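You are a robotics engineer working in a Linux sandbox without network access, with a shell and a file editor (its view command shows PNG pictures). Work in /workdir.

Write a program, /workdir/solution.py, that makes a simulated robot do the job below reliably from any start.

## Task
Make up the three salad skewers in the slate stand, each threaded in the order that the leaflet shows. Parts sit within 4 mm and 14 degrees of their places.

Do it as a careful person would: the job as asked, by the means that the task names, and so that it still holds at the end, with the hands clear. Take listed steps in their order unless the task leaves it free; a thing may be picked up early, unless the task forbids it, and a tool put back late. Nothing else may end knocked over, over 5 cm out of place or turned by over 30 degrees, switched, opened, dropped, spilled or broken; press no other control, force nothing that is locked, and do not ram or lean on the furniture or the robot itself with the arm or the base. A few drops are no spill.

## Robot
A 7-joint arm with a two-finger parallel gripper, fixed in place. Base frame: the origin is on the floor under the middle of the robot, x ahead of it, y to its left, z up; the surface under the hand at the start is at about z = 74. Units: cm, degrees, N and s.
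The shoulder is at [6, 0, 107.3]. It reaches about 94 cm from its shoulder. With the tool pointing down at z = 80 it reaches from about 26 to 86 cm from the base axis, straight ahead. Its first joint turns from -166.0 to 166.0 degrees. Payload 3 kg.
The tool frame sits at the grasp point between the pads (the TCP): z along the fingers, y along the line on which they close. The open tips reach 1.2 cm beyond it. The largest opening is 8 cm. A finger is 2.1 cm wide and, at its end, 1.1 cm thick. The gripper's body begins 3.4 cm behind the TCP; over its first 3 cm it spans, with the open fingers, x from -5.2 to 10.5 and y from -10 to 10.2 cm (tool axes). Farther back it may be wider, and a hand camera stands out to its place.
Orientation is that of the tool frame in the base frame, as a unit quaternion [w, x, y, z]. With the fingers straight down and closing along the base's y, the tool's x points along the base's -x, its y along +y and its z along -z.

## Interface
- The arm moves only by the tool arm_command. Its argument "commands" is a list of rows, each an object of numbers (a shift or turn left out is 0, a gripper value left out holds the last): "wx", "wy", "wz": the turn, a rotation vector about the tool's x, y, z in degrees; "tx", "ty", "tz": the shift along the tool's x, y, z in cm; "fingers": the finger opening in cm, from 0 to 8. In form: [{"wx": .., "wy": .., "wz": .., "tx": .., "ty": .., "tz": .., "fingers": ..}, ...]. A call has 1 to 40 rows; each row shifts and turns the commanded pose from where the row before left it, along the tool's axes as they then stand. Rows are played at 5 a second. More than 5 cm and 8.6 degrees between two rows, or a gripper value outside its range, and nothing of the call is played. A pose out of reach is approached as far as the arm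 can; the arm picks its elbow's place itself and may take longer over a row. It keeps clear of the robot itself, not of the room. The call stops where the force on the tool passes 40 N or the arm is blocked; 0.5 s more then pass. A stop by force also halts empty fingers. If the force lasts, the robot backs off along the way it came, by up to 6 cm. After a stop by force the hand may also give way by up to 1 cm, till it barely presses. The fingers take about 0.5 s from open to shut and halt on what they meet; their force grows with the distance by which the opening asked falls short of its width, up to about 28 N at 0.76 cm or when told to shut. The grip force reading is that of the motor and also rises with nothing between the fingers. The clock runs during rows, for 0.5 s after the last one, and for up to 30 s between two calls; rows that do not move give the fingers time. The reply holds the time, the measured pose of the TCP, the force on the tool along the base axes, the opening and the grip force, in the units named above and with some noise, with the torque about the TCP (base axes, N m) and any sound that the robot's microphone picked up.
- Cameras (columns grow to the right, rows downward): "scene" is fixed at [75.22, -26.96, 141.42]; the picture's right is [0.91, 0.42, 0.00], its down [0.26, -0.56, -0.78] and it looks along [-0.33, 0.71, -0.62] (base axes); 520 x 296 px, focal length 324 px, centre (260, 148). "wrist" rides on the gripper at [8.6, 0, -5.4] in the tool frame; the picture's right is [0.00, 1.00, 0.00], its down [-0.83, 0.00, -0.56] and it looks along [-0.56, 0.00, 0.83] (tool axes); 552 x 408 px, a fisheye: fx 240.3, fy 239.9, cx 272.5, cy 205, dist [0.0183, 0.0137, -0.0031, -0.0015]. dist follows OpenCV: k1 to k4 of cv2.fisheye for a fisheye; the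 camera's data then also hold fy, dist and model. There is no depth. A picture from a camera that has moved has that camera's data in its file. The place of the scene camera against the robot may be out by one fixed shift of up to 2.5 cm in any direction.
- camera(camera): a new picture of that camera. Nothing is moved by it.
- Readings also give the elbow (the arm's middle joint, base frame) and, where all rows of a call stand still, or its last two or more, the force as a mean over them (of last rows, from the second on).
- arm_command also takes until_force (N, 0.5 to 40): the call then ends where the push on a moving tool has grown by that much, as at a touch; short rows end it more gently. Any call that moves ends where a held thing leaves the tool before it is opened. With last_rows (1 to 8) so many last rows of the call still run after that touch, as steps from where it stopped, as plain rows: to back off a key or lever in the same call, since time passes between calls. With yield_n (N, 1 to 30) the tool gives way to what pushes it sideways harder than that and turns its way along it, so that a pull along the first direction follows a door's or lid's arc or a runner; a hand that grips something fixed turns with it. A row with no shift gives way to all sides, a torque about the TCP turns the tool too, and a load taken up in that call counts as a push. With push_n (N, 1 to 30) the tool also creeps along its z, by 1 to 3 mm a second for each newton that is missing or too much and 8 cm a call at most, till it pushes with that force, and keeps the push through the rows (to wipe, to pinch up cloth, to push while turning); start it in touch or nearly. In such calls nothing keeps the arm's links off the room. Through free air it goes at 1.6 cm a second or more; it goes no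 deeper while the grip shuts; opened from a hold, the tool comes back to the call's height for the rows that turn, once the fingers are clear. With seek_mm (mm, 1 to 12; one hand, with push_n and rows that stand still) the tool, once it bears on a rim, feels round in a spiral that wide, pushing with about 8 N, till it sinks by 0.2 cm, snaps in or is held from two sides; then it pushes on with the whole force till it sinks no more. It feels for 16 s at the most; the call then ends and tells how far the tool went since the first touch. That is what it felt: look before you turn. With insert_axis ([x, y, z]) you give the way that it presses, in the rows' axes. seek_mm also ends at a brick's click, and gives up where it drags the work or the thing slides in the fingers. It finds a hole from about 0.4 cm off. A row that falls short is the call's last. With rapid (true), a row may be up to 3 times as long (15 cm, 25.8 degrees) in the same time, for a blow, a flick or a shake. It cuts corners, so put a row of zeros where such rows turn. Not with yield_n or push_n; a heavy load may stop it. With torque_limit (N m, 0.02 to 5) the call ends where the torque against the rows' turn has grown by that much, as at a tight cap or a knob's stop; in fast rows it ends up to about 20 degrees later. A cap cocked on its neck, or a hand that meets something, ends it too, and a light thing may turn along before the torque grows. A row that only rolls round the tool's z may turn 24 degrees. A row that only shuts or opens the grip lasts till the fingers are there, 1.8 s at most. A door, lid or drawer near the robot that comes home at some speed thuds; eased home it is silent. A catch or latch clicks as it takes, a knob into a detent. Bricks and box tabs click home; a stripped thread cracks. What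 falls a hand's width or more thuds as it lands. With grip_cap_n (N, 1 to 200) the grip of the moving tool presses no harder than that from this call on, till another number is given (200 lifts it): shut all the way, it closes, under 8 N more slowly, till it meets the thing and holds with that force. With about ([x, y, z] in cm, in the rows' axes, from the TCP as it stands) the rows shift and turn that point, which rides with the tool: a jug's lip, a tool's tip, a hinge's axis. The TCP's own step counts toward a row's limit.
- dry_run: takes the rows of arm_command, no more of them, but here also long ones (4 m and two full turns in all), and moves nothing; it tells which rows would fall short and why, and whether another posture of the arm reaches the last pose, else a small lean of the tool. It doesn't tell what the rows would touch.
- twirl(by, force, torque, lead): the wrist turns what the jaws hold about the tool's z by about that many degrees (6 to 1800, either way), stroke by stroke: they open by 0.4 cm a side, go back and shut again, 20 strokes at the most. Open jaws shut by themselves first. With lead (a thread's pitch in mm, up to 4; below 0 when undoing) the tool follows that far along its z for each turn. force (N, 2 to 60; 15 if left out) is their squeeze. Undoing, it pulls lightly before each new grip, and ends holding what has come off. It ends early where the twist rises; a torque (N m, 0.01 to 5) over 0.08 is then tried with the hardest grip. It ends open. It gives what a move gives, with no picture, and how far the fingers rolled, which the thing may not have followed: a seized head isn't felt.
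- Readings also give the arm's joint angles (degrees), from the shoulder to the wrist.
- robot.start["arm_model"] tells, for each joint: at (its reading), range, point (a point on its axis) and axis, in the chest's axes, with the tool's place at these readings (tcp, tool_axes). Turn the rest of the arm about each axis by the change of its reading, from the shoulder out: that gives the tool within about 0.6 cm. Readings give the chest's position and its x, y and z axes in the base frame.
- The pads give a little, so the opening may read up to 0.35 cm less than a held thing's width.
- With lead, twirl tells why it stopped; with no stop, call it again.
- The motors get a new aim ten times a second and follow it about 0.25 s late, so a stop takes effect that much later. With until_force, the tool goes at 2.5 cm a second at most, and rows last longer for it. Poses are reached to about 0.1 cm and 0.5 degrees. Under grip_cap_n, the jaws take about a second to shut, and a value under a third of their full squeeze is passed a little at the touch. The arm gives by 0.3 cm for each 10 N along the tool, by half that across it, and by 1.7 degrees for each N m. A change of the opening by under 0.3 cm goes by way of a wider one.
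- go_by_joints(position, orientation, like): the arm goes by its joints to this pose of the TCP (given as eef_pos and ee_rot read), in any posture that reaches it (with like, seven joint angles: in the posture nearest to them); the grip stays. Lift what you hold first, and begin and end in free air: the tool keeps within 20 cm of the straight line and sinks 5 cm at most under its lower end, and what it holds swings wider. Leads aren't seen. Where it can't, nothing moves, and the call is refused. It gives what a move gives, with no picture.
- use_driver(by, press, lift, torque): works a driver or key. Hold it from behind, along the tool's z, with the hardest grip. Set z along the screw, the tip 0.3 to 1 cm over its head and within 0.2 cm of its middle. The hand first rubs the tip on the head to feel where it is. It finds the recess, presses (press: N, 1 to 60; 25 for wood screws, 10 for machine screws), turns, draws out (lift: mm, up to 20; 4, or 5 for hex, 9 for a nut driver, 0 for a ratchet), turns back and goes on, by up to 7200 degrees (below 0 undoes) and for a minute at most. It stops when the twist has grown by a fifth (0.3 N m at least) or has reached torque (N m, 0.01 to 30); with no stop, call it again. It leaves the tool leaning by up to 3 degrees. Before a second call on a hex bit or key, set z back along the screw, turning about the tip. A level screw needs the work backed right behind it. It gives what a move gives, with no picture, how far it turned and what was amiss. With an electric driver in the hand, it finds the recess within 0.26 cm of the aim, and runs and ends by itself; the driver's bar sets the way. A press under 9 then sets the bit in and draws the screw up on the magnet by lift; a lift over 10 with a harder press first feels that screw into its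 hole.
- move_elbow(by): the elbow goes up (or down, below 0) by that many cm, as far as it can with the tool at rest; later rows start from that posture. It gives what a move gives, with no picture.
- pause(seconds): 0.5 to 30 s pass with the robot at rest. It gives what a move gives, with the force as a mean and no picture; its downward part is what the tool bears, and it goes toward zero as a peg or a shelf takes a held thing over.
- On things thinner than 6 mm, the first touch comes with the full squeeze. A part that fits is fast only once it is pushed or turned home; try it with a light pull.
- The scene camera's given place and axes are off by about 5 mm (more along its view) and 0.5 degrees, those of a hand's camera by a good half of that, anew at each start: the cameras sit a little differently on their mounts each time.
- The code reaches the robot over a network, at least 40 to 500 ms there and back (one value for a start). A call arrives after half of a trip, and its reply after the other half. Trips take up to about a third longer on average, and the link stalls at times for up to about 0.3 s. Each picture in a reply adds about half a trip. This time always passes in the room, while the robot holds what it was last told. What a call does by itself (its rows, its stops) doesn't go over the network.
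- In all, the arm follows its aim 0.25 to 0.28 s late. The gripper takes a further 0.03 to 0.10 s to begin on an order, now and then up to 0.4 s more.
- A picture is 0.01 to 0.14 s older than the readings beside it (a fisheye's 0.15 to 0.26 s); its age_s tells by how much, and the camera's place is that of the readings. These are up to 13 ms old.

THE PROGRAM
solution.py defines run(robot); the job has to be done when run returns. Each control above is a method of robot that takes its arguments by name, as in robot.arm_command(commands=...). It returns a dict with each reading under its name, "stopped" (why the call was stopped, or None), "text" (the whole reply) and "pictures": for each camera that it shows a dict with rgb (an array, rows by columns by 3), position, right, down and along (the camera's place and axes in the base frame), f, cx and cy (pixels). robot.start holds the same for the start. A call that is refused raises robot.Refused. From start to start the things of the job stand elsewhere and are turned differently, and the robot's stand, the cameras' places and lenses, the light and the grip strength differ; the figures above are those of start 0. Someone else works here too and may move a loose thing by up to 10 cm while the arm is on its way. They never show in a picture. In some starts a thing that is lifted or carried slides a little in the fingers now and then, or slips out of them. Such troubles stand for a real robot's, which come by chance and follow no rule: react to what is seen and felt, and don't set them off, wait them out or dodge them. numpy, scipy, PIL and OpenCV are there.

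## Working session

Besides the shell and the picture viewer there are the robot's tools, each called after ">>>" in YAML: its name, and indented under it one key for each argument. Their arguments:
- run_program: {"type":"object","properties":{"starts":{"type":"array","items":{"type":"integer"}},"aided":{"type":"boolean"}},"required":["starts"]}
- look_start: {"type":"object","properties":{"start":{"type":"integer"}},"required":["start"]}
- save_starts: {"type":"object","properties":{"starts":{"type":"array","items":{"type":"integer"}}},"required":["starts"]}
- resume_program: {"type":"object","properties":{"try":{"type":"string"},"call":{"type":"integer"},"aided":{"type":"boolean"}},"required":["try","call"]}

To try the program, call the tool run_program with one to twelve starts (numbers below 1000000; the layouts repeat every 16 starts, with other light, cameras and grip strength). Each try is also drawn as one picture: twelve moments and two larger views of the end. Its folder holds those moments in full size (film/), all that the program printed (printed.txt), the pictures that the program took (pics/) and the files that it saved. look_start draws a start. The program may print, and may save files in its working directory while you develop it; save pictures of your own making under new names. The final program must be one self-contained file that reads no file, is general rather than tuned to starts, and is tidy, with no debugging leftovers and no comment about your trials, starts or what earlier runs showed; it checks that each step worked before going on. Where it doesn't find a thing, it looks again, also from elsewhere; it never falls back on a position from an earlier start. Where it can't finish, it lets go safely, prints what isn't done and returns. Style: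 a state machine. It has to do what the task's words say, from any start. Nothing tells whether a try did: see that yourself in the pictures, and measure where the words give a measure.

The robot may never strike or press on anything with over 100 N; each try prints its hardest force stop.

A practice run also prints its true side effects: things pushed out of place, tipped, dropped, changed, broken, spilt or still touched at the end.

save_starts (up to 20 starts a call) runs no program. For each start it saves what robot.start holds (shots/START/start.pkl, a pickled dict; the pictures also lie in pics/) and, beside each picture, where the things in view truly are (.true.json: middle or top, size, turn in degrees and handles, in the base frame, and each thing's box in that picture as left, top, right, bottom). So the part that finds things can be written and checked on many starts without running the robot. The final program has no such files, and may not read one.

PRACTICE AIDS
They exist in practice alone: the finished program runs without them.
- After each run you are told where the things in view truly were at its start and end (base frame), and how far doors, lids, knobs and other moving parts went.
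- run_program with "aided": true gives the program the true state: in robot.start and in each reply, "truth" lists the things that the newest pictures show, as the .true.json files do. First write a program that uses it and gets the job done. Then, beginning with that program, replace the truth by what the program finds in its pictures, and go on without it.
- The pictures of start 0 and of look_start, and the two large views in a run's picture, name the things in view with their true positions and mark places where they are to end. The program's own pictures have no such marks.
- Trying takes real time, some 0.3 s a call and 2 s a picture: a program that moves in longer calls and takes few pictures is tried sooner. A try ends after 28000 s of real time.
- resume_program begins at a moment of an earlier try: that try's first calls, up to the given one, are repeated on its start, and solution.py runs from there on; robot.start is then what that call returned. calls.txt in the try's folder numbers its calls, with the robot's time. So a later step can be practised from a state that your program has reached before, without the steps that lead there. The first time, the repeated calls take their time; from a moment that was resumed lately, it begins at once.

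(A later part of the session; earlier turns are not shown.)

```bash
cd /workdir && cat src/g_job.py
```

```text
# ---------------------------------------------------------------- the job

FOOD_GRIP = 10                      # N
TOUCH = 2.5                         # N
EMPTY_GAP = 0.08                    # fingers that shut further hold nothing
MOST_LEAN = 0.25                    # of a finished skewer's top piece from its socket
MOST_TWIST = 8.0                    # of a threaded cube from square to the stand
MOST_TROUBLES = 10                  # on the way to one skewer or piece
MOST_STATES = 400
STAND_LOOKS = ((-80, 0, 25.5), (-40, -30, 25), (0, -25, 25), (70, -10, 25), (130, 0, 25.5))    # yaw, pitch, distance
SURVEY_LOOKS = ((-19, 0, 97, 70, 0), (-22, 4, 97, 0, 0), (-14, -3, 97, 0, 0), (0, 8, 100, 0, -10),
                (16, -2, 100, 0, 0), (18, 12, 100, 0, -10), (34, 10, 100, 0, -10), (34, -4, 100, 0, 0),
                (46, 4, 100, 0, -10))                           # along and across the stand, z, yaw, pitch
WORK_MIDDLE, WORK_HALF = (15, 13), (50, 29)                     # along and across the stand
SEARCH_COLUMNS, SEARCH_ROWS = range(-28, 57, 12), range(-11, 26, 12)
SOCKET_SEARCH = ((0, 0, 0), (0.15, 0, 0), (-0.15, 0, 0), (0, 0.14, 0), (0, -0.14, 0), (0, 0, 0), (0.15, 0.14, 0),
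                 (0.15, -0.14, 0), (-0.15, 0.14, 0), (-0.15, -0.14, 0), (0.3, 0, 0), (-0.3, 0, 0), (0, 0.28, 0),
                 (0, -0.28, 0), (0, 0, 10), (0, 0, -10), (0, 0, 20), (0, 0, -20), (0.45, 0, 0), (-0.45, 0, 0))
BORE_SEARCH = ((0, 0, 0), (0.17, 0, 0), (-0.17, 0, 0), (0, 0.15, 0), (0, -0.15, 0), (0.34, 0, 0),
               (-0.34, 0, 0))                                   # both: shift ahead, shift to the left, twist
ROD_IN_VIEW = np.array([1.5, 0.0, 4.5])                         # a tip's place in the tool frame for a look


class Job:
    """A state machine: each state is a method that gives the next state, or raises Trouble."""

    def __init__(self, robot):
        self.robot = robot
        self.arm = Arm(robot)
        self.scene = Scene()
        self.socket = 0             # that is worked on
        self.target = None          # the piece that is worked on
        self.held = None            # a piece or a skewer, in the tool frame
        self.put_pitch = 0.0        # at which the held piece can be set down
        self.slot = None            # of the holder, from which the held skewer came
        self.searched = False       # closely, since the last survey
        self.troubles = 0

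    def run(self):
        state = self.find_stand
        for _ in range(MOST_STATES):
            try:
                state = state()
            except (Trouble, self.robot.Refused, ValueError, cv2.error) as trouble:     # the last two: a fit broke down
                print(f"{state.__name__}: {trouble}")
                self.troubles += 1
                state = self.recover
            if state is None or self.troubles > MOST_TROUBLES + (3 if self.held else 0):
                break
        self.finish()

    # ------------------------------------------------------------ moving and looking

    def go(self, goals, above=0.0, openings=None):
        """Go to the first of these poses that the arm can reach, or stop above it; gives its index."""
        arm = self.arm
        arm.raise_elbow()
        for index, goal in enumerate(goals):
            opening = None if openings is None else openings[index]
            load = finger_points(arm.gap, opening or arm.gap)
            if self.held:
                load = np.vstack([load, self.held.balls()])
            way = route(arm.pose, raised(goal, above), self.scene.solids(), load)
            if way and arm.can_follow(way + [goal]):
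                arm.follow(way, opening=opening)
                return index
        raise Trouble("no free way for the arm")

    def look_from(self, goals):
        self.go(goals, openings=None if self.held else [8.0] * len(goals))
        return self.arm.look()

    def free_poses(self, poses, extra_cost=0.0):
        return poses[ranked(poses, strain(poses, self.arm.pose, self.scene.solids()) + extra_cost)]

    def rod_views(self, skewer, row_yaw, pitches, variation):
        """Two views of a standing skewer: first slantwise, then square to its row."""
        for sides in (np.array([35, 145, 215, 325]) + variation, np.array([90, 270])):
            yaw, pitch = combinations(row_yaw + sides, np.array(pitches, float))
            wanted = pose_with(ROD_IN_VIEW, skewer.tip, yaw, pitch)
            poses = within_reach(wanted)
            cost = np.abs(pitch) / 15 + norm(poses - wanted) + np.abs(wrap(yaw - azimuth(poses))) / 100
            yield self.look_from(self.free_poses(poses, cost))

    def look_at_rod(self, skewer, row_yaw, stack=(), pitches=(0, -15, 15)):
        """Measure a standing skewer with a stack of pieces on it; gives it, or None, and the last view."""
        bare_from = HANDLE_LENGTH + 0.4 + sum(piece.kind.height for piece in stack)
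        stacked = [piece.solid() for pieces in self.scene.stacks for piece in pieces]
        for variation in (0, -25):
            views, screens = [], []
            for view in self.rod_views(skewer, row_yaw, pitches, variation):
                views.append(view)
                screens.append(stacked + ([self.arm.in_world(self.held).solid()] if self.held else []))
            measured = measure_skewer(views, skewer, bare_from, screens) or skewer_through(views, skewer, stack)
            if measured:
                break
        return measured, views[-1]

    def lower(self, depth, step):
        """Go down till the hand rests on something; gives how far it went."""
        start = self.arm.position[2]
        for _ in range(5):
            z = self.arm.position[2]
            rest = z - (start - depth)
            if rest < 0.2:
                break
            self.arm.shift(-rest * UP, step, until_force=TOUCH)
            if z - self.arm.position[2] < 0.12:
                break
        return start - self.arm.position[2]

    def lower_to(self, goal, step):
        """Go down to a pose from above it; gives how far short of it the hand stays."""
        self.arm.trim(at_height(goal, self.arm.position[2]), within=0.08)
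        depth = self.arm.position[2] - goal[2]
        return depth - self.lower(depth, step)

    def feel_in(self, point, target, pitch, hops, hover, depth, enough):
        """Lower a point of the held thing onto a target, hop by hop, till it sinks in; tells whether it did."""
        yaw = self.arm.pose[3]
        for ahead, left, twist in hops:
            aim = target + hover * UP + ahead * heading(yaw) + left * heading(yaw + 90)
            self.arm.follow([pose_with(point, aim, yaw + twist, pitch)], step=1.0)
            self.arm.trim(aim, point)
            sunk = self.lower(hover + depth, 0.17) - hover
            LOG("feel", float(ahead), float(left), float(twist), sunk, depth)
            if sunk > enough:
                self.arm.trim(at_height(aim, self.arm.place(point)[2]), point, within=0.1)
                return True
            self.lift(sunk + hover)
            if sunk < -0.7:
                raise Trouble("the held thing touches too early")
        return False

    def hover_skewer(self, slot):
        """Bring the held skewer upright over a slot, with its handle along it; gives the hand's pitch."""
        pitch = upright_pitch(self.held.axes[:, 2])
        yaws = slot.yaw - bearing(tool_axes(0.0, pitch) @ self.held.axes[:, 0]) + np.array([0, 180])
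        if self.troubles:
            self.go(self.free_poses(pose_with(self.held.foot, slot.point(0, 2), yaws, pitch)), above=6.0)
            self.feel_slide(slot.top[2])
        self.go(self.free_poses(pose_with(self.held.foot, slot.top, yaws, pitch)), above=6.0)
        return pitch

    def feel_slide(self, level):
        """Touch down on a level surface to learn how far the skewer has slid in the fingers."""
        sunk = self.lower(self.arm.place(self.held.foot)[2] - level + 1.0, 0.17)
        slide = self.arm.place(self.held.foot)[2] - level
        LOG("slide", float(slide))
        self.held = replace(self.held, middle=self.held.middle - slide * self.held.axes[:, 2])
        self.lift(sunk)

    def stick_in(self, slot, pitch):
        if not self.feel_in(self.held.foot, slot.top, pitch, SOCKET_SEARCH, 3.0, slot.top[2] - FOOT_Z, enough=1.1):
            raise Trouble("the handle doesn't find its slot")
        self.let_go(2.5, 5.0)

    def lift(self, height):
        self.arm.follow([raised(self.arm.pose, height)], step=1.5)

    def let_go(self, opening, height):
        if self.arm.gap < EMPTY_GAP:
            raise Trouble("the fingers are empty")
        self.arm.grip(opening, FOOD_GRIP)
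        self.held = None
        self.lift(height)

    # ------------------------------------------------------------ states: finding the things

    def wide_views(self):
        yield self.arm.look()
        yield View(self.robot.camera(camera="scene")["pictures"]["scene"])
        for yaw in (45, 70, 20, 95, -5, -30, -55, -80):
            yield self.look_from([pose(at_height(45 * heading(yaw), CLEAR_Z), yaw)])

    def find_stand(self):
        z = COUNTER_Z + PLATE_HEIGHT
        for guess in filter(None, (find_stand(view, z) for view in self.wide_views())):
            views = [self.look_from([looking_at(guess.top, guess.yaw + 90, 0, 30 + self.troubles)])]
            stand = find_stand(views[0], z)
            if stand:
                break
        else:
            raise Trouble("the stand doesn't show")
        front = stand.yaw + 90 + 5 * self.troubles
        for yaw, pitch, distance in STAND_LOOKS:
            views.append(self.look_from([looking_at(stand.top, front + yaw, pitch, distance)]))
        result = calibrate(views, stand)
        if not result:
            raise Trouble("the stand's sockets don't show plainly")
        self.arm.mount, self.scene.stand = result
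        return self.survey

    def survey(self):
        scene, stand = self.scene, self.scene.stand
        front = stand.yaw + 90 + 5 * self.troubles
        views = [self.look_from([within_reach(unwound(pose(at_height(stand.point(u, v), z), front + yaw, pitch)))])
                 for u, v, z, yaw, pitch in SURVEY_LOOKS]
        if None in scene.planted:
            scene.holder = find_block(views[:4], stand.point(-23, 5), stand.yaw + 90, (14, 14, 90), HOLDER_SIZE)
            scene.spare = [Skewer.standing(scene.holder.point(k * HOLDER_PITCH), scene.holder.along)
                           for k in (-1, 0, 1) if scene.holder]
        scene.leaflet = find_leaflet(views[1:2] + views[3:6], stand.point(9, 29), stand.yaw) or scene.leaflet
        scene.board = find_block(views[2:], stand.point(33, 4), stand.yaw, (13, 13, 30), BOARD_SIZE) or scene.board
        if not scene.is_mapped():
            raise Trouble("the holder, the leaflet or the board doesn't show")
        scene.loose, self.searched = scene.spot(views, stand.point(*WORK_MIDDLE), WORK_HALF), False
        LOG("survey", [(piece.name[:3], round(float(piece.doubt), 2)) for piece in scene.loose])
        return self.choose

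    def close_survey(self):
        """Views from low over all of the counter that the arm can reach."""
        scene, views = self.scene, []
        for row, v in enumerate(SEARCH_ROWS):
            for u in SEARCH_COLUMNS[::(-1) ** row]:
                place = scene.stand.point(u + self.troubles, v)
                place[2] = floor_height(place, scene.platforms()) + 1.0
                with contextlib.suppress(Trouble):
                    views.append(self.look_from(lookouts(scene, self.arm.pose, place, views[-1:])))
        if not views:
            raise Trouble("the hand can't get near the counter")
        return views

    def search(self):
        scene, lacking = self.scene, self.scene.lacking()
        seen = scene.spot(self.close_survey(), scene.stand.point(*WORK_MIDDLE), WORK_HALF, perched=True)
        LOG("search", dict(lacking), [(piece.name[:3], piece.middle, round(float(piece.doubt), 2)) for piece in seen])
        seen = [piece for piece in seen if piece.name in lacking or not is_perched(piece)]
        scene.loose = seen + [old for old in scene.likely() if all(norm(old.middle - new.middle) > 1.5 for new in seen)]
        self.searched = True
        return self.choose

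    def choose(self):
        scene = self.scene
        if scene.lacking() and not self.searched:
            return self.search
        cramped = [piece for piece in scene.likely() if scene.is_cramped(piece) and not piece.tries]
        if cramped and not any(scene.planted) and self.troubles < 4:
            self.target = cramped[0]        # goes onto the board before any skewer is in the way
            return self.find_piece
        if None in scene.planted:
            self.socket = scene.planted.index(None)
            return self.take_skewer
        last = scene.stacks[self.socket][-1:]
        if last and abs(scene.twist(last[0])) > MOST_TWIST and last[0].tries < 5:
            return self.square_cube
        heights = [len(stack) for stack in scene.stacks]
        if min(heights) < len(LAYERS):
            self.socket = heights.index(min(heights))
            name = LAYERS[min(heights)][self.socket]
            candidates = [piece for piece in scene.loose if piece.name == name]
            if not candidates:
                raise Trouble(f"no {name} is in sight")
            self.target = min(candidates, key=lambda piece: piece.doubt + 0.2 * piece.tries - 0.4 * is_perched(piece))
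            return self.find_piece
        if False in scene.approved:
            self.socket = scene.approved.index(False)
            return self.inspect
        return None

    # ------------------------------------------------------------ states: a skewer

    def take_skewer(self):
        arm, scene = self.arm, self.scene
        if not scene.spare:
            raise Trouble("no skewer shows in the holder")
        guess = min(scene.spare, key=lambda skewer: norm(skewer.tip - SHOULDER))
        seen, _ = self.look_at_rod(guess, scene.holder.yaw)
        if not seen:
            scene.spare.remove(guess)
            return self.take_skewer
        skewer = Skewer.standing(seen.point(SKEWER_LENGTH - 3.5), scene.holder.along)    # the pads will set it upright
        yaw, pitch, depth = combinations(scene.holder.yaw + ROD_FACETS, np.arange(-35, 11, 5.0), (2.6, 2.1, 1.6))
        poses = pose_with(np.zeros(3), skewer.point(SKEWER_LENGTH - depth[:, None]), yaw, pitch)
        poses = self.free_poses(poses, np.abs(pitch) / 10 - 3 * depth)
        goal = poses[self.go(poses, above=4.0, openings=[2.0] * len(poses))]
        if self.lower_to(goal, 0.5) > 0.4:
            raise Trouble("the hand met something over the holder")
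        arm.trim(goal[:3])
        arm.grip(0.0)
        scene.spare.remove(guess)
        if not EMPTY_GAP < arm.gap < 0.6:
            raise Trouble("the fingers missed the skewer")
        self.held, self.slot = arm.in_hand(skewer), replace(scene.holder, top=at_height(skewer.foot, scene.holder.top[2]))
        self.lift(6.5)
        return self.plant_skewer

    def plant_skewer(self):
        arm, socket = self.arm, self.scene.socket(self.socket)
        pitch = self.hover_skewer(socket)
        view = arm.look()
        pixel = plate_pixel(view, self.scene.stand, self.socket)
        if pixel is None or norm(view.on_level(pixel, socket.top[2]) - socket.top) > 0.3:
            raise Trouble("the socket isn't where it was")
        held = measure_held_skewer(view.relative_to(arm.position, arm.axes), self.held)
        if not held:
            raise Trouble("the held skewer doesn't show")
        LOG("skewer", self.held.foot, held.foot - self.held.foot, held.tip - self.held.tip)
        self.held = held
        self.stick_in(socket, pitch)
        return self.check_skewer

    def return_skewer(self):
        self.stick_in(self.slot, self.hover_skewer(self.slot))
        return self.survey if any(self.scene.planted) else self.find_stand

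    def check_skewer(self):
        scene = self.scene
        scene.planted[self.socket] = Skewer.standing(scene.socket(self.socket).top, scene.stand.along)
        scene.planted[self.socket], _ = self.look_at_rod(scene.planted[self.socket], scene.stand.yaw)
        if not scene.planted[self.socket]:
            raise Trouble("the skewer doesn't stand in its socket")
        self.troubles = 0
        return self.choose

    # ------------------------------------------------------------ states: a piece

    def find_piece(self):
        scene, guess = self.scene, self.target
        guess.tries += 1
        views = []
        for count in (2, 4):
            while len(views) < count:
                views.append(self.look_from(lookouts(scene, self.arm.pose, guess.middle, views)))
            seen = scene.spot(views, guess.middle, (12, 12), is_perched(guess))
            near = [piece for piece in seen if piece.name == guess.name and norm(piece.middle - guess.middle) < 2]
            piece = near and measure_upright(views, guess.name, near[0].middle)
            if piece or not near:
                break
        else:
            piece = measure_tilted(views, guess.name, near[0].middle)
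        scene.note(seen, guess)
        if not near or not piece and near[0].doubt > 0.25:
            scene.loose.remove(guess)
            LOG("gone", guess.name, guess.middle, near and near[0].doubt)
            return self.choose
        if not piece:
            raise Trouble(f"can't tell how the {guess.name} lies")
        guess.middle, guess.axes, guess.doubt = scene.rested(piece), piece.axes, 0.0
        scene.make_room(guess)
        LOG("piece", guess.name, guess.middle, guess.tilt, len(views), bore_evidence(views, piece))
        return self.take_piece

    def take_piece(self):
        arm, scene, piece = self.arm, self.scene, self.target
        options = grasps(scene, arm.pose, piece)
        grasp = options[self.go([g.pose for g in options], above=4.0, openings=[g.opening for g in options])]
        LOG("grasp", grasp.pose, grasp.opening, grasp.put_pitch)
        view = arm.look()
        if outline_match(view, piece, edge_pixels(view, piece, 0.35), within=5) < 0.4:
            raise Trouble(f"the {piece.name} has moved")
        if self.lower_to(grasp.pose, 0.4) > 0.3:
            scene.bumps.append(grasp.pose)
            raise Trouble(f"the fingers met something beside the {piece.name}")
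        held = arm.in_hand(piece)
        arm.grip(0.0, FOOD_GRIP)
        if not (-0.5 if grasp.square else -1.4) < arm.gap - held.width(np.eye(3)[1]) < 0.3 or arm.gap < 0.8:
            arm.grip(grasp.opening, FOOD_GRIP)
            raise Trouble(f"the fingers missed the {piece.name}")
        self.held, self.put_pitch = held, grasp.put_pitch
        scene.loose.remove(piece)
        self.lift(3.0)
        return self.thread if np.isnan(grasp.put_pitch) and all(scene.planted) else self.set_down

    def set_down(self):
        arm, scene = self.arm, self.scene
        pitch = upright_pitch(self.held.bore) if np.isnan(self.put_pitch) else self.put_pitch
        poses = resting_poses(scene, arm.pose, self.held, pitch)
        goal = poses[self.go(poses, above=3.0)]
        LOG("put", goal)
        if self.lower_to(goal, 0.25) > 1.0:
            scene.loose.append(replace(arm.in_world(self.held), middle=at_height(goal, scene.board.top[2] + 1)))
            raise Trouble("the board isn't clear there")
        self.target = arm.in_world(self.held)
        scene.loose.append(self.target)
        self.let_go(arm.gap + 1.5, 4.0)
        if self.target.tries > 6:
            raise Trouble(f"the {self.target.name} won't stand upright")
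        return self.find_piece if all(scene.planted) else self.choose

    def thread(self):
        arm, scene, socket = self.arm, self.scene, self.socket
        name, height = self.held.name, self.held.kind.height
        skewer, view = self.look_at_rod(scene.planted[socket], scene.stand.yaw, scene.stacks[socket],
                                        pitches=[upright_pitch(self.held.bore)])
        held = measure_held(view.relative_to(arm.position, arm.axes), self.held)
        if not skewer or not held:
            raise Trouble(f"the rod or the held {name} doesn't show")
        LOG("rod", skewer.tip - scene.socket(socket).top, "held", self.held.middle, held.middle - self.held.middle, np.degrees(Rotation.from_matrix(held.axes @ self.held.axes.T).as_rotvec()))
        scene.planted[socket], self.held = skewer, held
        mouth, pitch = held.middle + held.bore * height / 2, upright_pitch(held.bore)
        depth = threading_depth(scene, pose_with(mouth, skewer.tip, arm.pose[3], pitch), scene.seat(socket, name))
        if not self.feel_in(mouth, skewer.tip, pitch, BORE_SEARCH, 1.3, depth, enough=height):
            raise Trouble(f"the tip doesn't find the bore of the {name}")
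        self.target = held
        self.let_go(arm.gap + 2.0, TIP_Z + 4 - arm.position[2])
        return self.check_piece

    def check_piece(self):
        scene = self.scene
        seat = scene.seat(self.socket, self.target.name)
        views = [self.arm.look()]
        if coverage(views[0], seat) < 0.5 or self.troubles:
            views = list(self.rod_views(scene.planted[self.socket], scene.stand.yaw, (0, -15, 15), 0))
        LOG("check", np.array([coverage(view, seat) for view in views]))
        if min(coverage(view, seat) for view in views) < 0.45:
            raise Trouble(f"the {seat.name} isn't on its skewer")
        scene.stacks[self.socket].append(measure_cube(views[-1], seat) if seat.kind.shape == "cube" else seat)
        LOG("twist", float(scene.twist(scene.stacks[self.socket][-1])))
        self.troubles = 0
        return self.choose

    def square_cube(self):
        """Pinch a cube that has spun on its way down the rod, so that the pads turn it square again."""
        arm, scene, stack = self.arm, self.scene, self.scene.stacks[self.socket]
        stack[-1].tries += 1
        poses, above = squaring_poses(scene, arm.pose, stack[-1]), TIP_Z + 2 - stack[-1].middle[2]
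        goal = poses[self.go(poses, above, openings=[4.5] * len(poses))]
        LOG("square", goal, goal[:3] - stack[-1].middle, float(wrist_bend(goal)), arm.joints)
        if self.lower_to(goal, 0.4) > 0.3:
            scene.bumps.append(goal)
            raise Trouble("the hand met something beside the skewer")
        arm.grip(0.0, FOOD_GRIP / 2)
        LOG("pinched", arm.gap, arm.joints, arm.look() and "")
        self.let_go(4.5, above)
        arm.untwist()
        *_, view = self.rod_views(scene.planted[self.socket], scene.stand.yaw, (0, -15, 15), 0)
        stack[-1] = measure_cube(view, stack[-1])
        LOG("squared", float(scene.twist(stack[-1])))
        return self.choose

    # ------------------------------------------------------------ states: a finished skewer

    def inspect(self):
        """The top piece is at its height only if all below it are there, and over the socket only if the rod is upright."""
        scene, socket = self.scene, self.scene.socket(self.socket)
        top, skewer = scene.stacks[self.socket][-1], scene.planted[self.socket]
        views = list(self.rod_views(skewer, socket.yaw, (0, -15, 15), -10 * (self.troubles % 3)))
        top = measure_upright(views, top.name, top.middle, with_bore=False)
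        if not top or abs(top.middle[2] - scene.stacks[self.socket][-1].middle[2]) > 0.5:
            raise Trouble("the top piece isn't at its height")
        lean = (top.middle - socket.top) @ socket.across
        LOG("inspect", top.name, float((top.middle - socket.top) @ socket.along), float(lean), float(top.middle[2] - scene.stacks[self.socket][-1].middle[2]))
        if abs(lean) > MOST_LEAN + 0.03 * self.troubles:
            self.troubles += 1
            return self.straighten
        scene.approved[self.socket] = True
        self.troubles = 0
        return self.choose

    def straighten(self):
        """Pinch the tip of a skewer that leans in its socket, so that it stands on its handle again."""
        socket = self.scene.socket(self.socket)
        tip = at_height(socket.top, TIP_Z - 0.2)
        poses = self.free_poses(pose_with(np.zeros(3), tip, socket.yaw + ROD_FACETS, 0.0))
        goal = poses[self.go(poses, above=3.5, openings=[3.5] * len(poses))]
        if self.lower_to(goal, 0.4) > 0.4:
            raise Trouble("the hand met something over the skewer")
        self.arm.trim(goal[:3])
        self.arm.grip(0.0, FOOD_GRIP / 2)
        self.let_go(2.5, 4.0)
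        return self.inspect

    # ------------------------------------------------------------ after a trouble, and the end

    def recover(self):
        arm, scene = self.arm, self.scene
        arm.play([{"tx": 0.0}] * 5)
        slipped = self.held if arm.gap < EMPTY_GAP else None
        if slipped or not self.held and arm.gap < 1:
            self.held = None
            arm.grip(2.5)
        arm.rise(TIP_Z + 4)
        arm.untwist()
        if isinstance(slipped, Piece) and all(scene.planted) and norm((arm.position - scene.planted[self.socket].tip)[:2]) < 2:
            self.target = slipped           # it may have fallen onto its skewer
            return self.check_piece
        if isinstance(self.held, Skewer):
            return self.plant_skewer if self.troubles % 2 else self.return_skewer
        if self.held:
            return self.set_down
        if not scene.stand:
            return self.find_stand
        return self.survey if slipped or self.troubles % 2 == 0 or not scene.is_mapped() else self.choose

    def finish(self):
        with contextlib.suppress(Trouble, self.robot.Refused):
            if self.held:
                self.lower(self.arm.position[2] - COUNTER_Z, 0.5)
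                self.arm.grip(min(self.arm.gap + 2.0, 8.0))
            self.arm.rise(CLEAR_Z)
        for index, side in enumerate(("left", "middle", "right")):
            missing = ["the skewer"] * (not self.scene.planted[index])
            missing += [layer[index] for layer in LAYERS[len(self.scene.stacks[index]):]]
            if missing:
                print(f"Not done: the {side} socket lacks {', '.join(missing)}.")
            elif not self.scene.approved[index]:
                print(f"Not done: the {side} skewer could not be confirmed complete and upright.")
            elif any(abs(self.scene.twist(piece)) > 1.5 * MOST_TWIST for piece in self.scene.stacks[index]):
                print(f"Not done: the cheese on the {side} skewer isn't square to the stand.")
            else:
                print(f"The {side} skewer is made up.")


def run(robot):
    Job(robot).run()
```

```bash
cd /workdir && cat src/a_base.py src/b_stand.py
```

```text
"""Make up three salad skewers in the slate stand, in the order of the leaflet.

Units are cm, degrees and N, in the robot's base frame.
"""
import collections
import contextlib
import copy
import functools
import itertools
from dataclasses import dataclass, field, replace

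import cv2
import numpy as np
from scipy import ndimage
from scipy.optimize import least_squares
from scipy.spatial.transform import Rotation

# The leaflet: steps 3 to 7, each from the left skewer to the right one.
LAYERS = (
    ("cucumber", "carrot", "cheese"),
    ("cheese", "tomato", "olive"),
    ("tomato", "cucumber", "carrot"),
    ("carrot", "olive", "cucumber"),
    ("olive", "cheese", "tomato"),
)

COUNTER_Z = 74.0
STAND_SIZE = (24.8, 7.8, 3.2)
PLATE_SIZE = (2.8, 1.6)
PLATE_HEIGHT = 3.3
SOCKET_PITCH = 8.0
BOARD_SIZE = (29.7, 29.7, 1.2)
HOLDER_SIZE = (14.0, 6.0, 3.4)
HOLDER_PITCH = 4.5
LEAFLET_SIZE = (42.0, 30.0)
LEAFLET_LEAN = 30.0
PANEL_SIZE = (18.3, 5.8)            # the leaflet's black view from above
PANEL_PLACE = (10.0, -10.5)         # from the leaflet's middle
PANEL_Z = COUNTER_Z + 4.4
SKEWER_LENGTH = 15.0
HANDLE_LENGTH = 4.0
FOOT_Z = COUNTER_Z + 1.0            # of a skewer in the holder or in the stand
TIP_Z = FOOT_Z + SKEWER_LENGTH
ROD_RADIUS = 0.15
ROD_FACETS = 11.25 * np.array([-1, 1, 15, 17])      # from the handle's faces to the nearest flats of the 16-sided rod

UP = np.array([0.0, 0.0, 1.0])


# ---------------------------------------------------------------- geometry

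def unit(v):
    v = np.asarray(v, float)
    return v / (np.linalg.norm(v, axis=-1, keepdims=True) + 1e-12)


def norm(v):
    return np.linalg.norm(v, axis=-1)


def heading(degrees):
    a = np.radians(degrees)
    return np.stack([np.cos(a), np.sin(a), np.zeros_like(a)], -1)


def bearing(v):
    return float(np.degrees(np.arctan2(v[1], v[0])))


def wrap(angle, period=360.0):
    return (angle + period / 2) % period - period / 2


def turn(rotation_vector_degrees):
    return Rotation.from_rotvec(np.radians(rotation_vector_degrees)).as_matrix()


def moved(thing, origin, axes):
    """A thing that is given in a frame with this origin and these axes, in the outer frame."""
    return replace(thing, middle=origin + axes @ thing.middle, axes=axes @ thing.axes)


def at_height(point, z):
    return np.array([point[0], point[1], z], float)


def ramp(x, none, full):
    return np.clip((x - none) / (full - none), 0, 1)


def grid(us, vs):
    u, v = np.meshgrid(us, vs)
    return u[..., None], v[..., None]


def span(half, step):
    n = int(round(half / step))
    return np.arange(-n, n + 1) * step


def combinations(*values):
    """One array for each list of values; together they run through all combinations."""
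    return [a.ravel() for a in np.meshgrid(*values, indexing="ij")]


def best_on_grid(score, guess, halves, steps, rivals=8):
    """The values with the highest score(values, fineness): a coarse grid, then finer ones around its peaks."""
    def scores_around(middle, halves, fineness):
        tries = middle + np.stack(combinations(*map(span, halves, steps * fineness)), -1)
        parts = np.array_split(tries, len(tries) // 2000 + 1)
        return tries, np.concatenate([score(part, fineness) for part in parts])

    steps = np.array(steps, float)
    coarse, heights = scores_around(np.array(guess, float), halves, 1.0)
    results = []
    for _ in range(rivals):
        best = coarse[heights.argmax()]
        heights[(np.abs(coarse - best) < 2.5 * steps).all(1)] = -np.inf
        for fineness in (1 / 3, 1 / 9):
            tries, scores = scores_around(best, 3 * fineness * steps, fineness)
            best = tries[scores.argmax()]
        results.append((best, scores.max()))
    return max(results, key=lambda result: result[1])


@dataclass
class Solid:
    """A box that is in the way of the hand or of the eye."""
    middle: np.ndarray
    axes: np.ndarray
    half: np.ndarray

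    def distance(self, points):
        q = np.abs((points - self.middle) @ self.axes) - self.half
        return norm(np.maximum(q, 0)) + np.minimum(q.max(-1), 0)

    def hides(self, points, eye):
        start = (eye - self.middle) @ self.axes
        way = (points - eye) @ self.axes + 1e-9
        a, b = (-self.half - start) / way, (self.half - start) / way
        enter, leave = np.minimum(a, b).max(-1), np.maximum(a, b).min(-1)
        return (enter < leave) & (enter < 1) & (leave > 0)


@dataclass
class Block:
    """An upright box, given by the middle of its top face."""
    top: np.ndarray
    yaw: float
    size: tuple

    @property
    def along(self):
        return heading(self.yaw)

    @property
    def across(self):
        return heading(self.yaw + 90)

    def point(self, u, v=0.0):
        return self.top + u * self.along + v * self.across

    def solid(self, margin=0.0):
        half = np.array(self.size) / 2
        return Solid(self.top - half[2] * UP, np.array([self.along, self.across, UP]).T, half + margin)

    def outside(self, points):
        """How far points lie outside its outline, seen from above; below 0 inside."""
        d = np.asarray(points) - self.top
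        u = np.abs(d @ self.along) - self.size[0] / 2
        v = np.abs(d @ self.across) - self.size[1] / 2
        return np.hypot(np.maximum(u, 0), np.maximum(v, 0)) + np.minimum(np.maximum(u, v), 0)


# ---------------------------------------------------------------- pictures

class View:
    """A picture with its camera's place; mount is the correction of that place."""

    def __init__(self, data, mount=None, gap=8.0):
        self.gap = gap
        self.raw = np.asarray(data["rgb"])[..., :3]
        self.focal = np.array([data["f"], data.get("fy", data["f"])], float)
        self.centre = np.array([data["cx"], data["cy"]], float)
        self.dist = np.array(data["dist"], float) if data.get("model") == "fisheye" else None
        u, _, vt = np.linalg.svd(np.array([data["right"], data["down"], data["along"]], float).T)
        self.given = np.array(data["position"], float), u @ vt
        self.correct(np.zeros(6) if mount is None else mount)
        self.clipped = ramp(self.raw.astype(np.float32), 240, 250)
        self.rgb = self.white_balanced()
        h, s, v = hsv(self.rgb)
        self.hsv = h - self.clipped[..., 0] * ramp(s, 0.55, 0.7) * np.clip(h - 32, 0, 15), s, v     # orange clips to yellow
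        self.tints = {}

    def correct(self, mount):
        origin, axes = self.given
        self.origin = origin + axes @ mount[:3]
        self.axes = axes @ turn(mount[3:])

    def relative_to(self, origin, axes):
        """The same picture, with the camera's place given in another frame."""
        view = copy.copy(self)
        view.origin, view.axes = (self.origin - origin) @ axes, axes.T @ self.axes
        return view

    def white_balanced(self):
        """The picture without its colour cast; a clipped channel counts as at least as bright as the others."""
        rgb = self.raw.astype(np.float32)
        pixels = rgb[::3, ::3].reshape(-1, 3)
        high, low = pixels.max(1), pixels.min(1)
        grey = pixels[(high > 70) & (high < 245) & (high - low < 0.33 * high)]
        if len(grey) >= 200:
            rgb /= np.median(grey / grey.mean(1, keepdims=True), axis=0)
        return rgb + self.clipped * (rgb.max(-1, keepdims=True) - rgb)

    def bend(self, angle):
        return 1 + np.polyval(np.r_[self.dist[::-1], 0], angle * angle)

    def project(self, points):
        q = (np.asarray(points, float) - self.origin) @ self.axes
        if self.dist is None:
            scale = 1 / np.maximum(q[..., 2], 1e-3)
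        else:
            r = np.hypot(q[..., 0], q[..., 1]) + 1e-9
            angle = np.minimum(np.arctan2(r, q[..., 2]), 1.6)
            scale = angle * self.bend(angle) / r
        return q[..., :2] * scale[..., None] * self.focal + self.centre

    def ray(self, pixels):
        xy = (np.asarray(pixels, float) - self.centre) / self.focal
        r = norm(xy) + 1e-9
        if self.dist is None:
            angle = np.arctan(r)
        else:
            angle = r
            for _ in range(6):
                angle = r / self.bend(angle)
        q = np.concatenate([xy * (np.sin(angle) / r)[..., None], np.cos(angle)[..., None]], -1)
        return q @ self.axes.T

    def on_level(self, pixels, z):
        rays = self.ray(pixels)
        return self.origin + rays * ((z - self.origin[2]) / np.minimum(rays[..., 2], -1e-3))[..., None]

    def shows_pixels(self, uv):
        """Inside the lens's circle and clear of the hand."""
        height, width = self.raw.shape[:2]
        inside = (uv[..., 0] > 1) & (uv[..., 0] < width - 2) & (uv[..., 1] > 1) & (uv[..., 1] < height - 2)
        if self.dist is None:
            return inside
        x, y = np.moveaxis((uv - self.centre) / self.focal, -1, 0)
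        return inside & (x * x + y * y < 1.22) & (y < 0.55) & ((y < 0.23) | (np.abs(x) < 0.042 * self.gap))

    def shows(self, points):
        return self.shows_pixels(self.project(points))

    def sample(self, points, image=None, smooth=False):
        return read_pixels(self.rgb if image is None else image, self.project(points), smooth)

    def tint(self, name):
        if name not in self.tints:
            self.tints[name] = KINDS[name].tint(self).astype(np.float32)
        return self.tints[name]


def read_pixels(image, pixels, smooth=False):
    flat = pixels.reshape(-1, 2).astype(np.float32)
    padded = np.concatenate([flat, np.zeros((-len(flat) % 512, 2), np.float32)]).reshape(-1, 512, 2)
    values = cv2.remap(image, padded, None, cv2.INTER_CUBIC if smooth else cv2.INTER_LINEAR)
    return values.reshape((-1,) + image.shape[2:])[:len(flat)].reshape(pixels.shape[:-1] + image.shape[2:])


def hsv(rgb):
    """Hue in degrees from -60 to 300, saturation from 0 to 1, and value."""
    flat = np.maximum(np.asarray(rgb, np.float32), 0).reshape(-1, 1, 3)
    h, s, v = np.moveaxis(cv2.cvtColor(flat, cv2.COLOR_RGB2HSV).reshape(np.shape(rgb)), -1, 0)
    return np.where(h > 300, h - 360, h), s, v


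def blobs(mask, least=1):
    """The pixels (column, row) of each connected patch of a mask."""
    labels, _ = ndimage.label(mask)
    found = []
    for k, box in enumerate(ndimage.find_objects(labels), 1):
        rows, cols = np.nonzero(labels[box] == k)
        if len(rows) >= least:
            found.append(np.stack([cols + box[1].start, rows + box[0].start], 1))
    return found


# ---------------------------------------------------------------- the stand

def is_brass(rgb):
    h, s, v = hsv(rgb)
    return (h > 25) & (h < 62) & (s > 0.25) & (v > 70)


def is_slate(rgb):
    _, _, v = hsv(rgb)
    return (v < 135) & (rgb[..., 0] - rgb[..., 2] < 10)


def stand_at(middle, yaw):
    """The stand with its long axis pointing to the right, as seen from the robot."""
    if heading(yaw + 90) @ at_height(middle, 0) < 0:
        yaw += 180
    return Block(np.array(middle, float), wrap(yaw), STAND_SIZE)


def stand_match(view, stand):
    """How much of the slate and of the plates is where it should be, times how little slate there is around it."""
    u, v = grid(span(11, 1), np.array([-2.9, -2.2, 2.2, 2.9]))
    top = stand.point(u, v)
    u, v = grid(span(11, 1), np.array([-7.5, 7.5]))
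    around = stand.point(u, v)
    seen, seen_around = view.shows(top), view.shows(around)
    if seen.mean() < 0.6 or not seen_around.any():
        return 0.0
    slate = view.sample(top)[seen]
    lighter = view.sample(around)[seen_around].mean(-1) > 1.25 * np.median(slate.mean(-1))
    u, v = grid(span(1.3, 0.1), span(0.7, 0.1))
    brass = min(is_brass(view.sample(stand.point(k * SOCKET_PITCH + u, v))).mean() for k in (-1, 0, 1))
    return is_slate(slate).mean() * ramp(brass, 0.1, 0.3) * min(1.0, 1.5 * lighter.mean())


def find_stand(view, z):
    """The stand, from three brass plates in a row on slate; None if it doesn't show."""
    spots = []
    for pixels in blobs(is_brass(view.rgb) & view.shows_pixels(pixel_grid(view)), 3):
        points = view.on_level(pixels, z)
        if np.ptp(points, axis=0).max() < 6 and norm(points.mean(0)[:2]) < 110:
            spots.append(points.mean(0))
    best, best_score = None, 0.6
    for a, b in itertools.combinations(spots, 2):
        if abs(norm(a - b) - 2 * SOCKET_PITCH) > 1.5:
            continue
        middle = (a + b) / 2
        miss = min(norm(spot - middle) for spot in spots)
        if miss < 1.2:
            stand = stand_at(middle, bearing(b - a))
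            score = stand_match(view, stand) - 0.1 * miss
            if score > best_score:
                best, best_score = stand, score
    return best


def pixel_grid(view):
    rows, cols = np.indices(view.raw.shape[:2])
    return np.stack([cols, rows], -1)


def plate_pixel(view, stand, socket):
    """Where the middle of an empty socket's plate shows in a view, or None."""
    u, v = grid(span(2.9, 0.04), span(2.3, 0.04))
    points = stand.point((socket - 1) * SOCKET_PITCH + u, v)
    if not view.shows(points[::10, ::10]).all():
        return None
    red = view.sample(points, smooth=True)[..., 0]
    patches = blobs(red > np.percentile(red, (50, 93)).mean(), 500)
    if not patches:
        return None
    plate = np.zeros(red.shape, bool)
    plate[tuple(max(patches, key=len).T[::-1])] = True
    distance = ndimage.distance_transform_edt(~ndimage.binary_fill_holes(plate))
    level = (np.median(red[plate]) + np.median(red[(distance > 5) & (distance < 10)])) / 2
    plate = ndimage.binary_fill_holes((red > level) & (distance < 4))
    area = plate.sum() * 0.04 ** 2
    if not 0.8 < area / np.prod(PLATE_SIZE) < 1.25:
        return None
    return view.project(points[plate].mean(0))


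def calibrate(views, stand):
    """Fit the camera's mount and the stand's place to the plates as seen from several sides."""
    def unpack(x):
        for view in views:
            view.correct(x[:6])
        return stand_at(x[6:9], x[9])

    def errors(x):
        block = unpack(x)
        misses = [view.project(block.point((k - 1) * SOCKET_PITCH)) - uv for view, k, uv in seen]
        return np.r_[np.ravel(misses) / 0.2, x[:6] / 0.3]

    x = np.r_[np.zeros(6), stand.top, stand.yaw]
    for _ in range(3):
        block = unpack(x)
        seen = [(view, k, plate_pixel(view, block, k)) for view in views for k in range(3)]
        seen = [s for s in seen if s[2] is not None]
        if len(seen) < 2 * len(views):
            return None
        fit = least_squares(errors, x, loss="soft_l1")
        x = fit.x
    if np.median(np.abs(fit.fun[:-6])) > 2.0:
        return None
    return x[:6], unpack(x)
```

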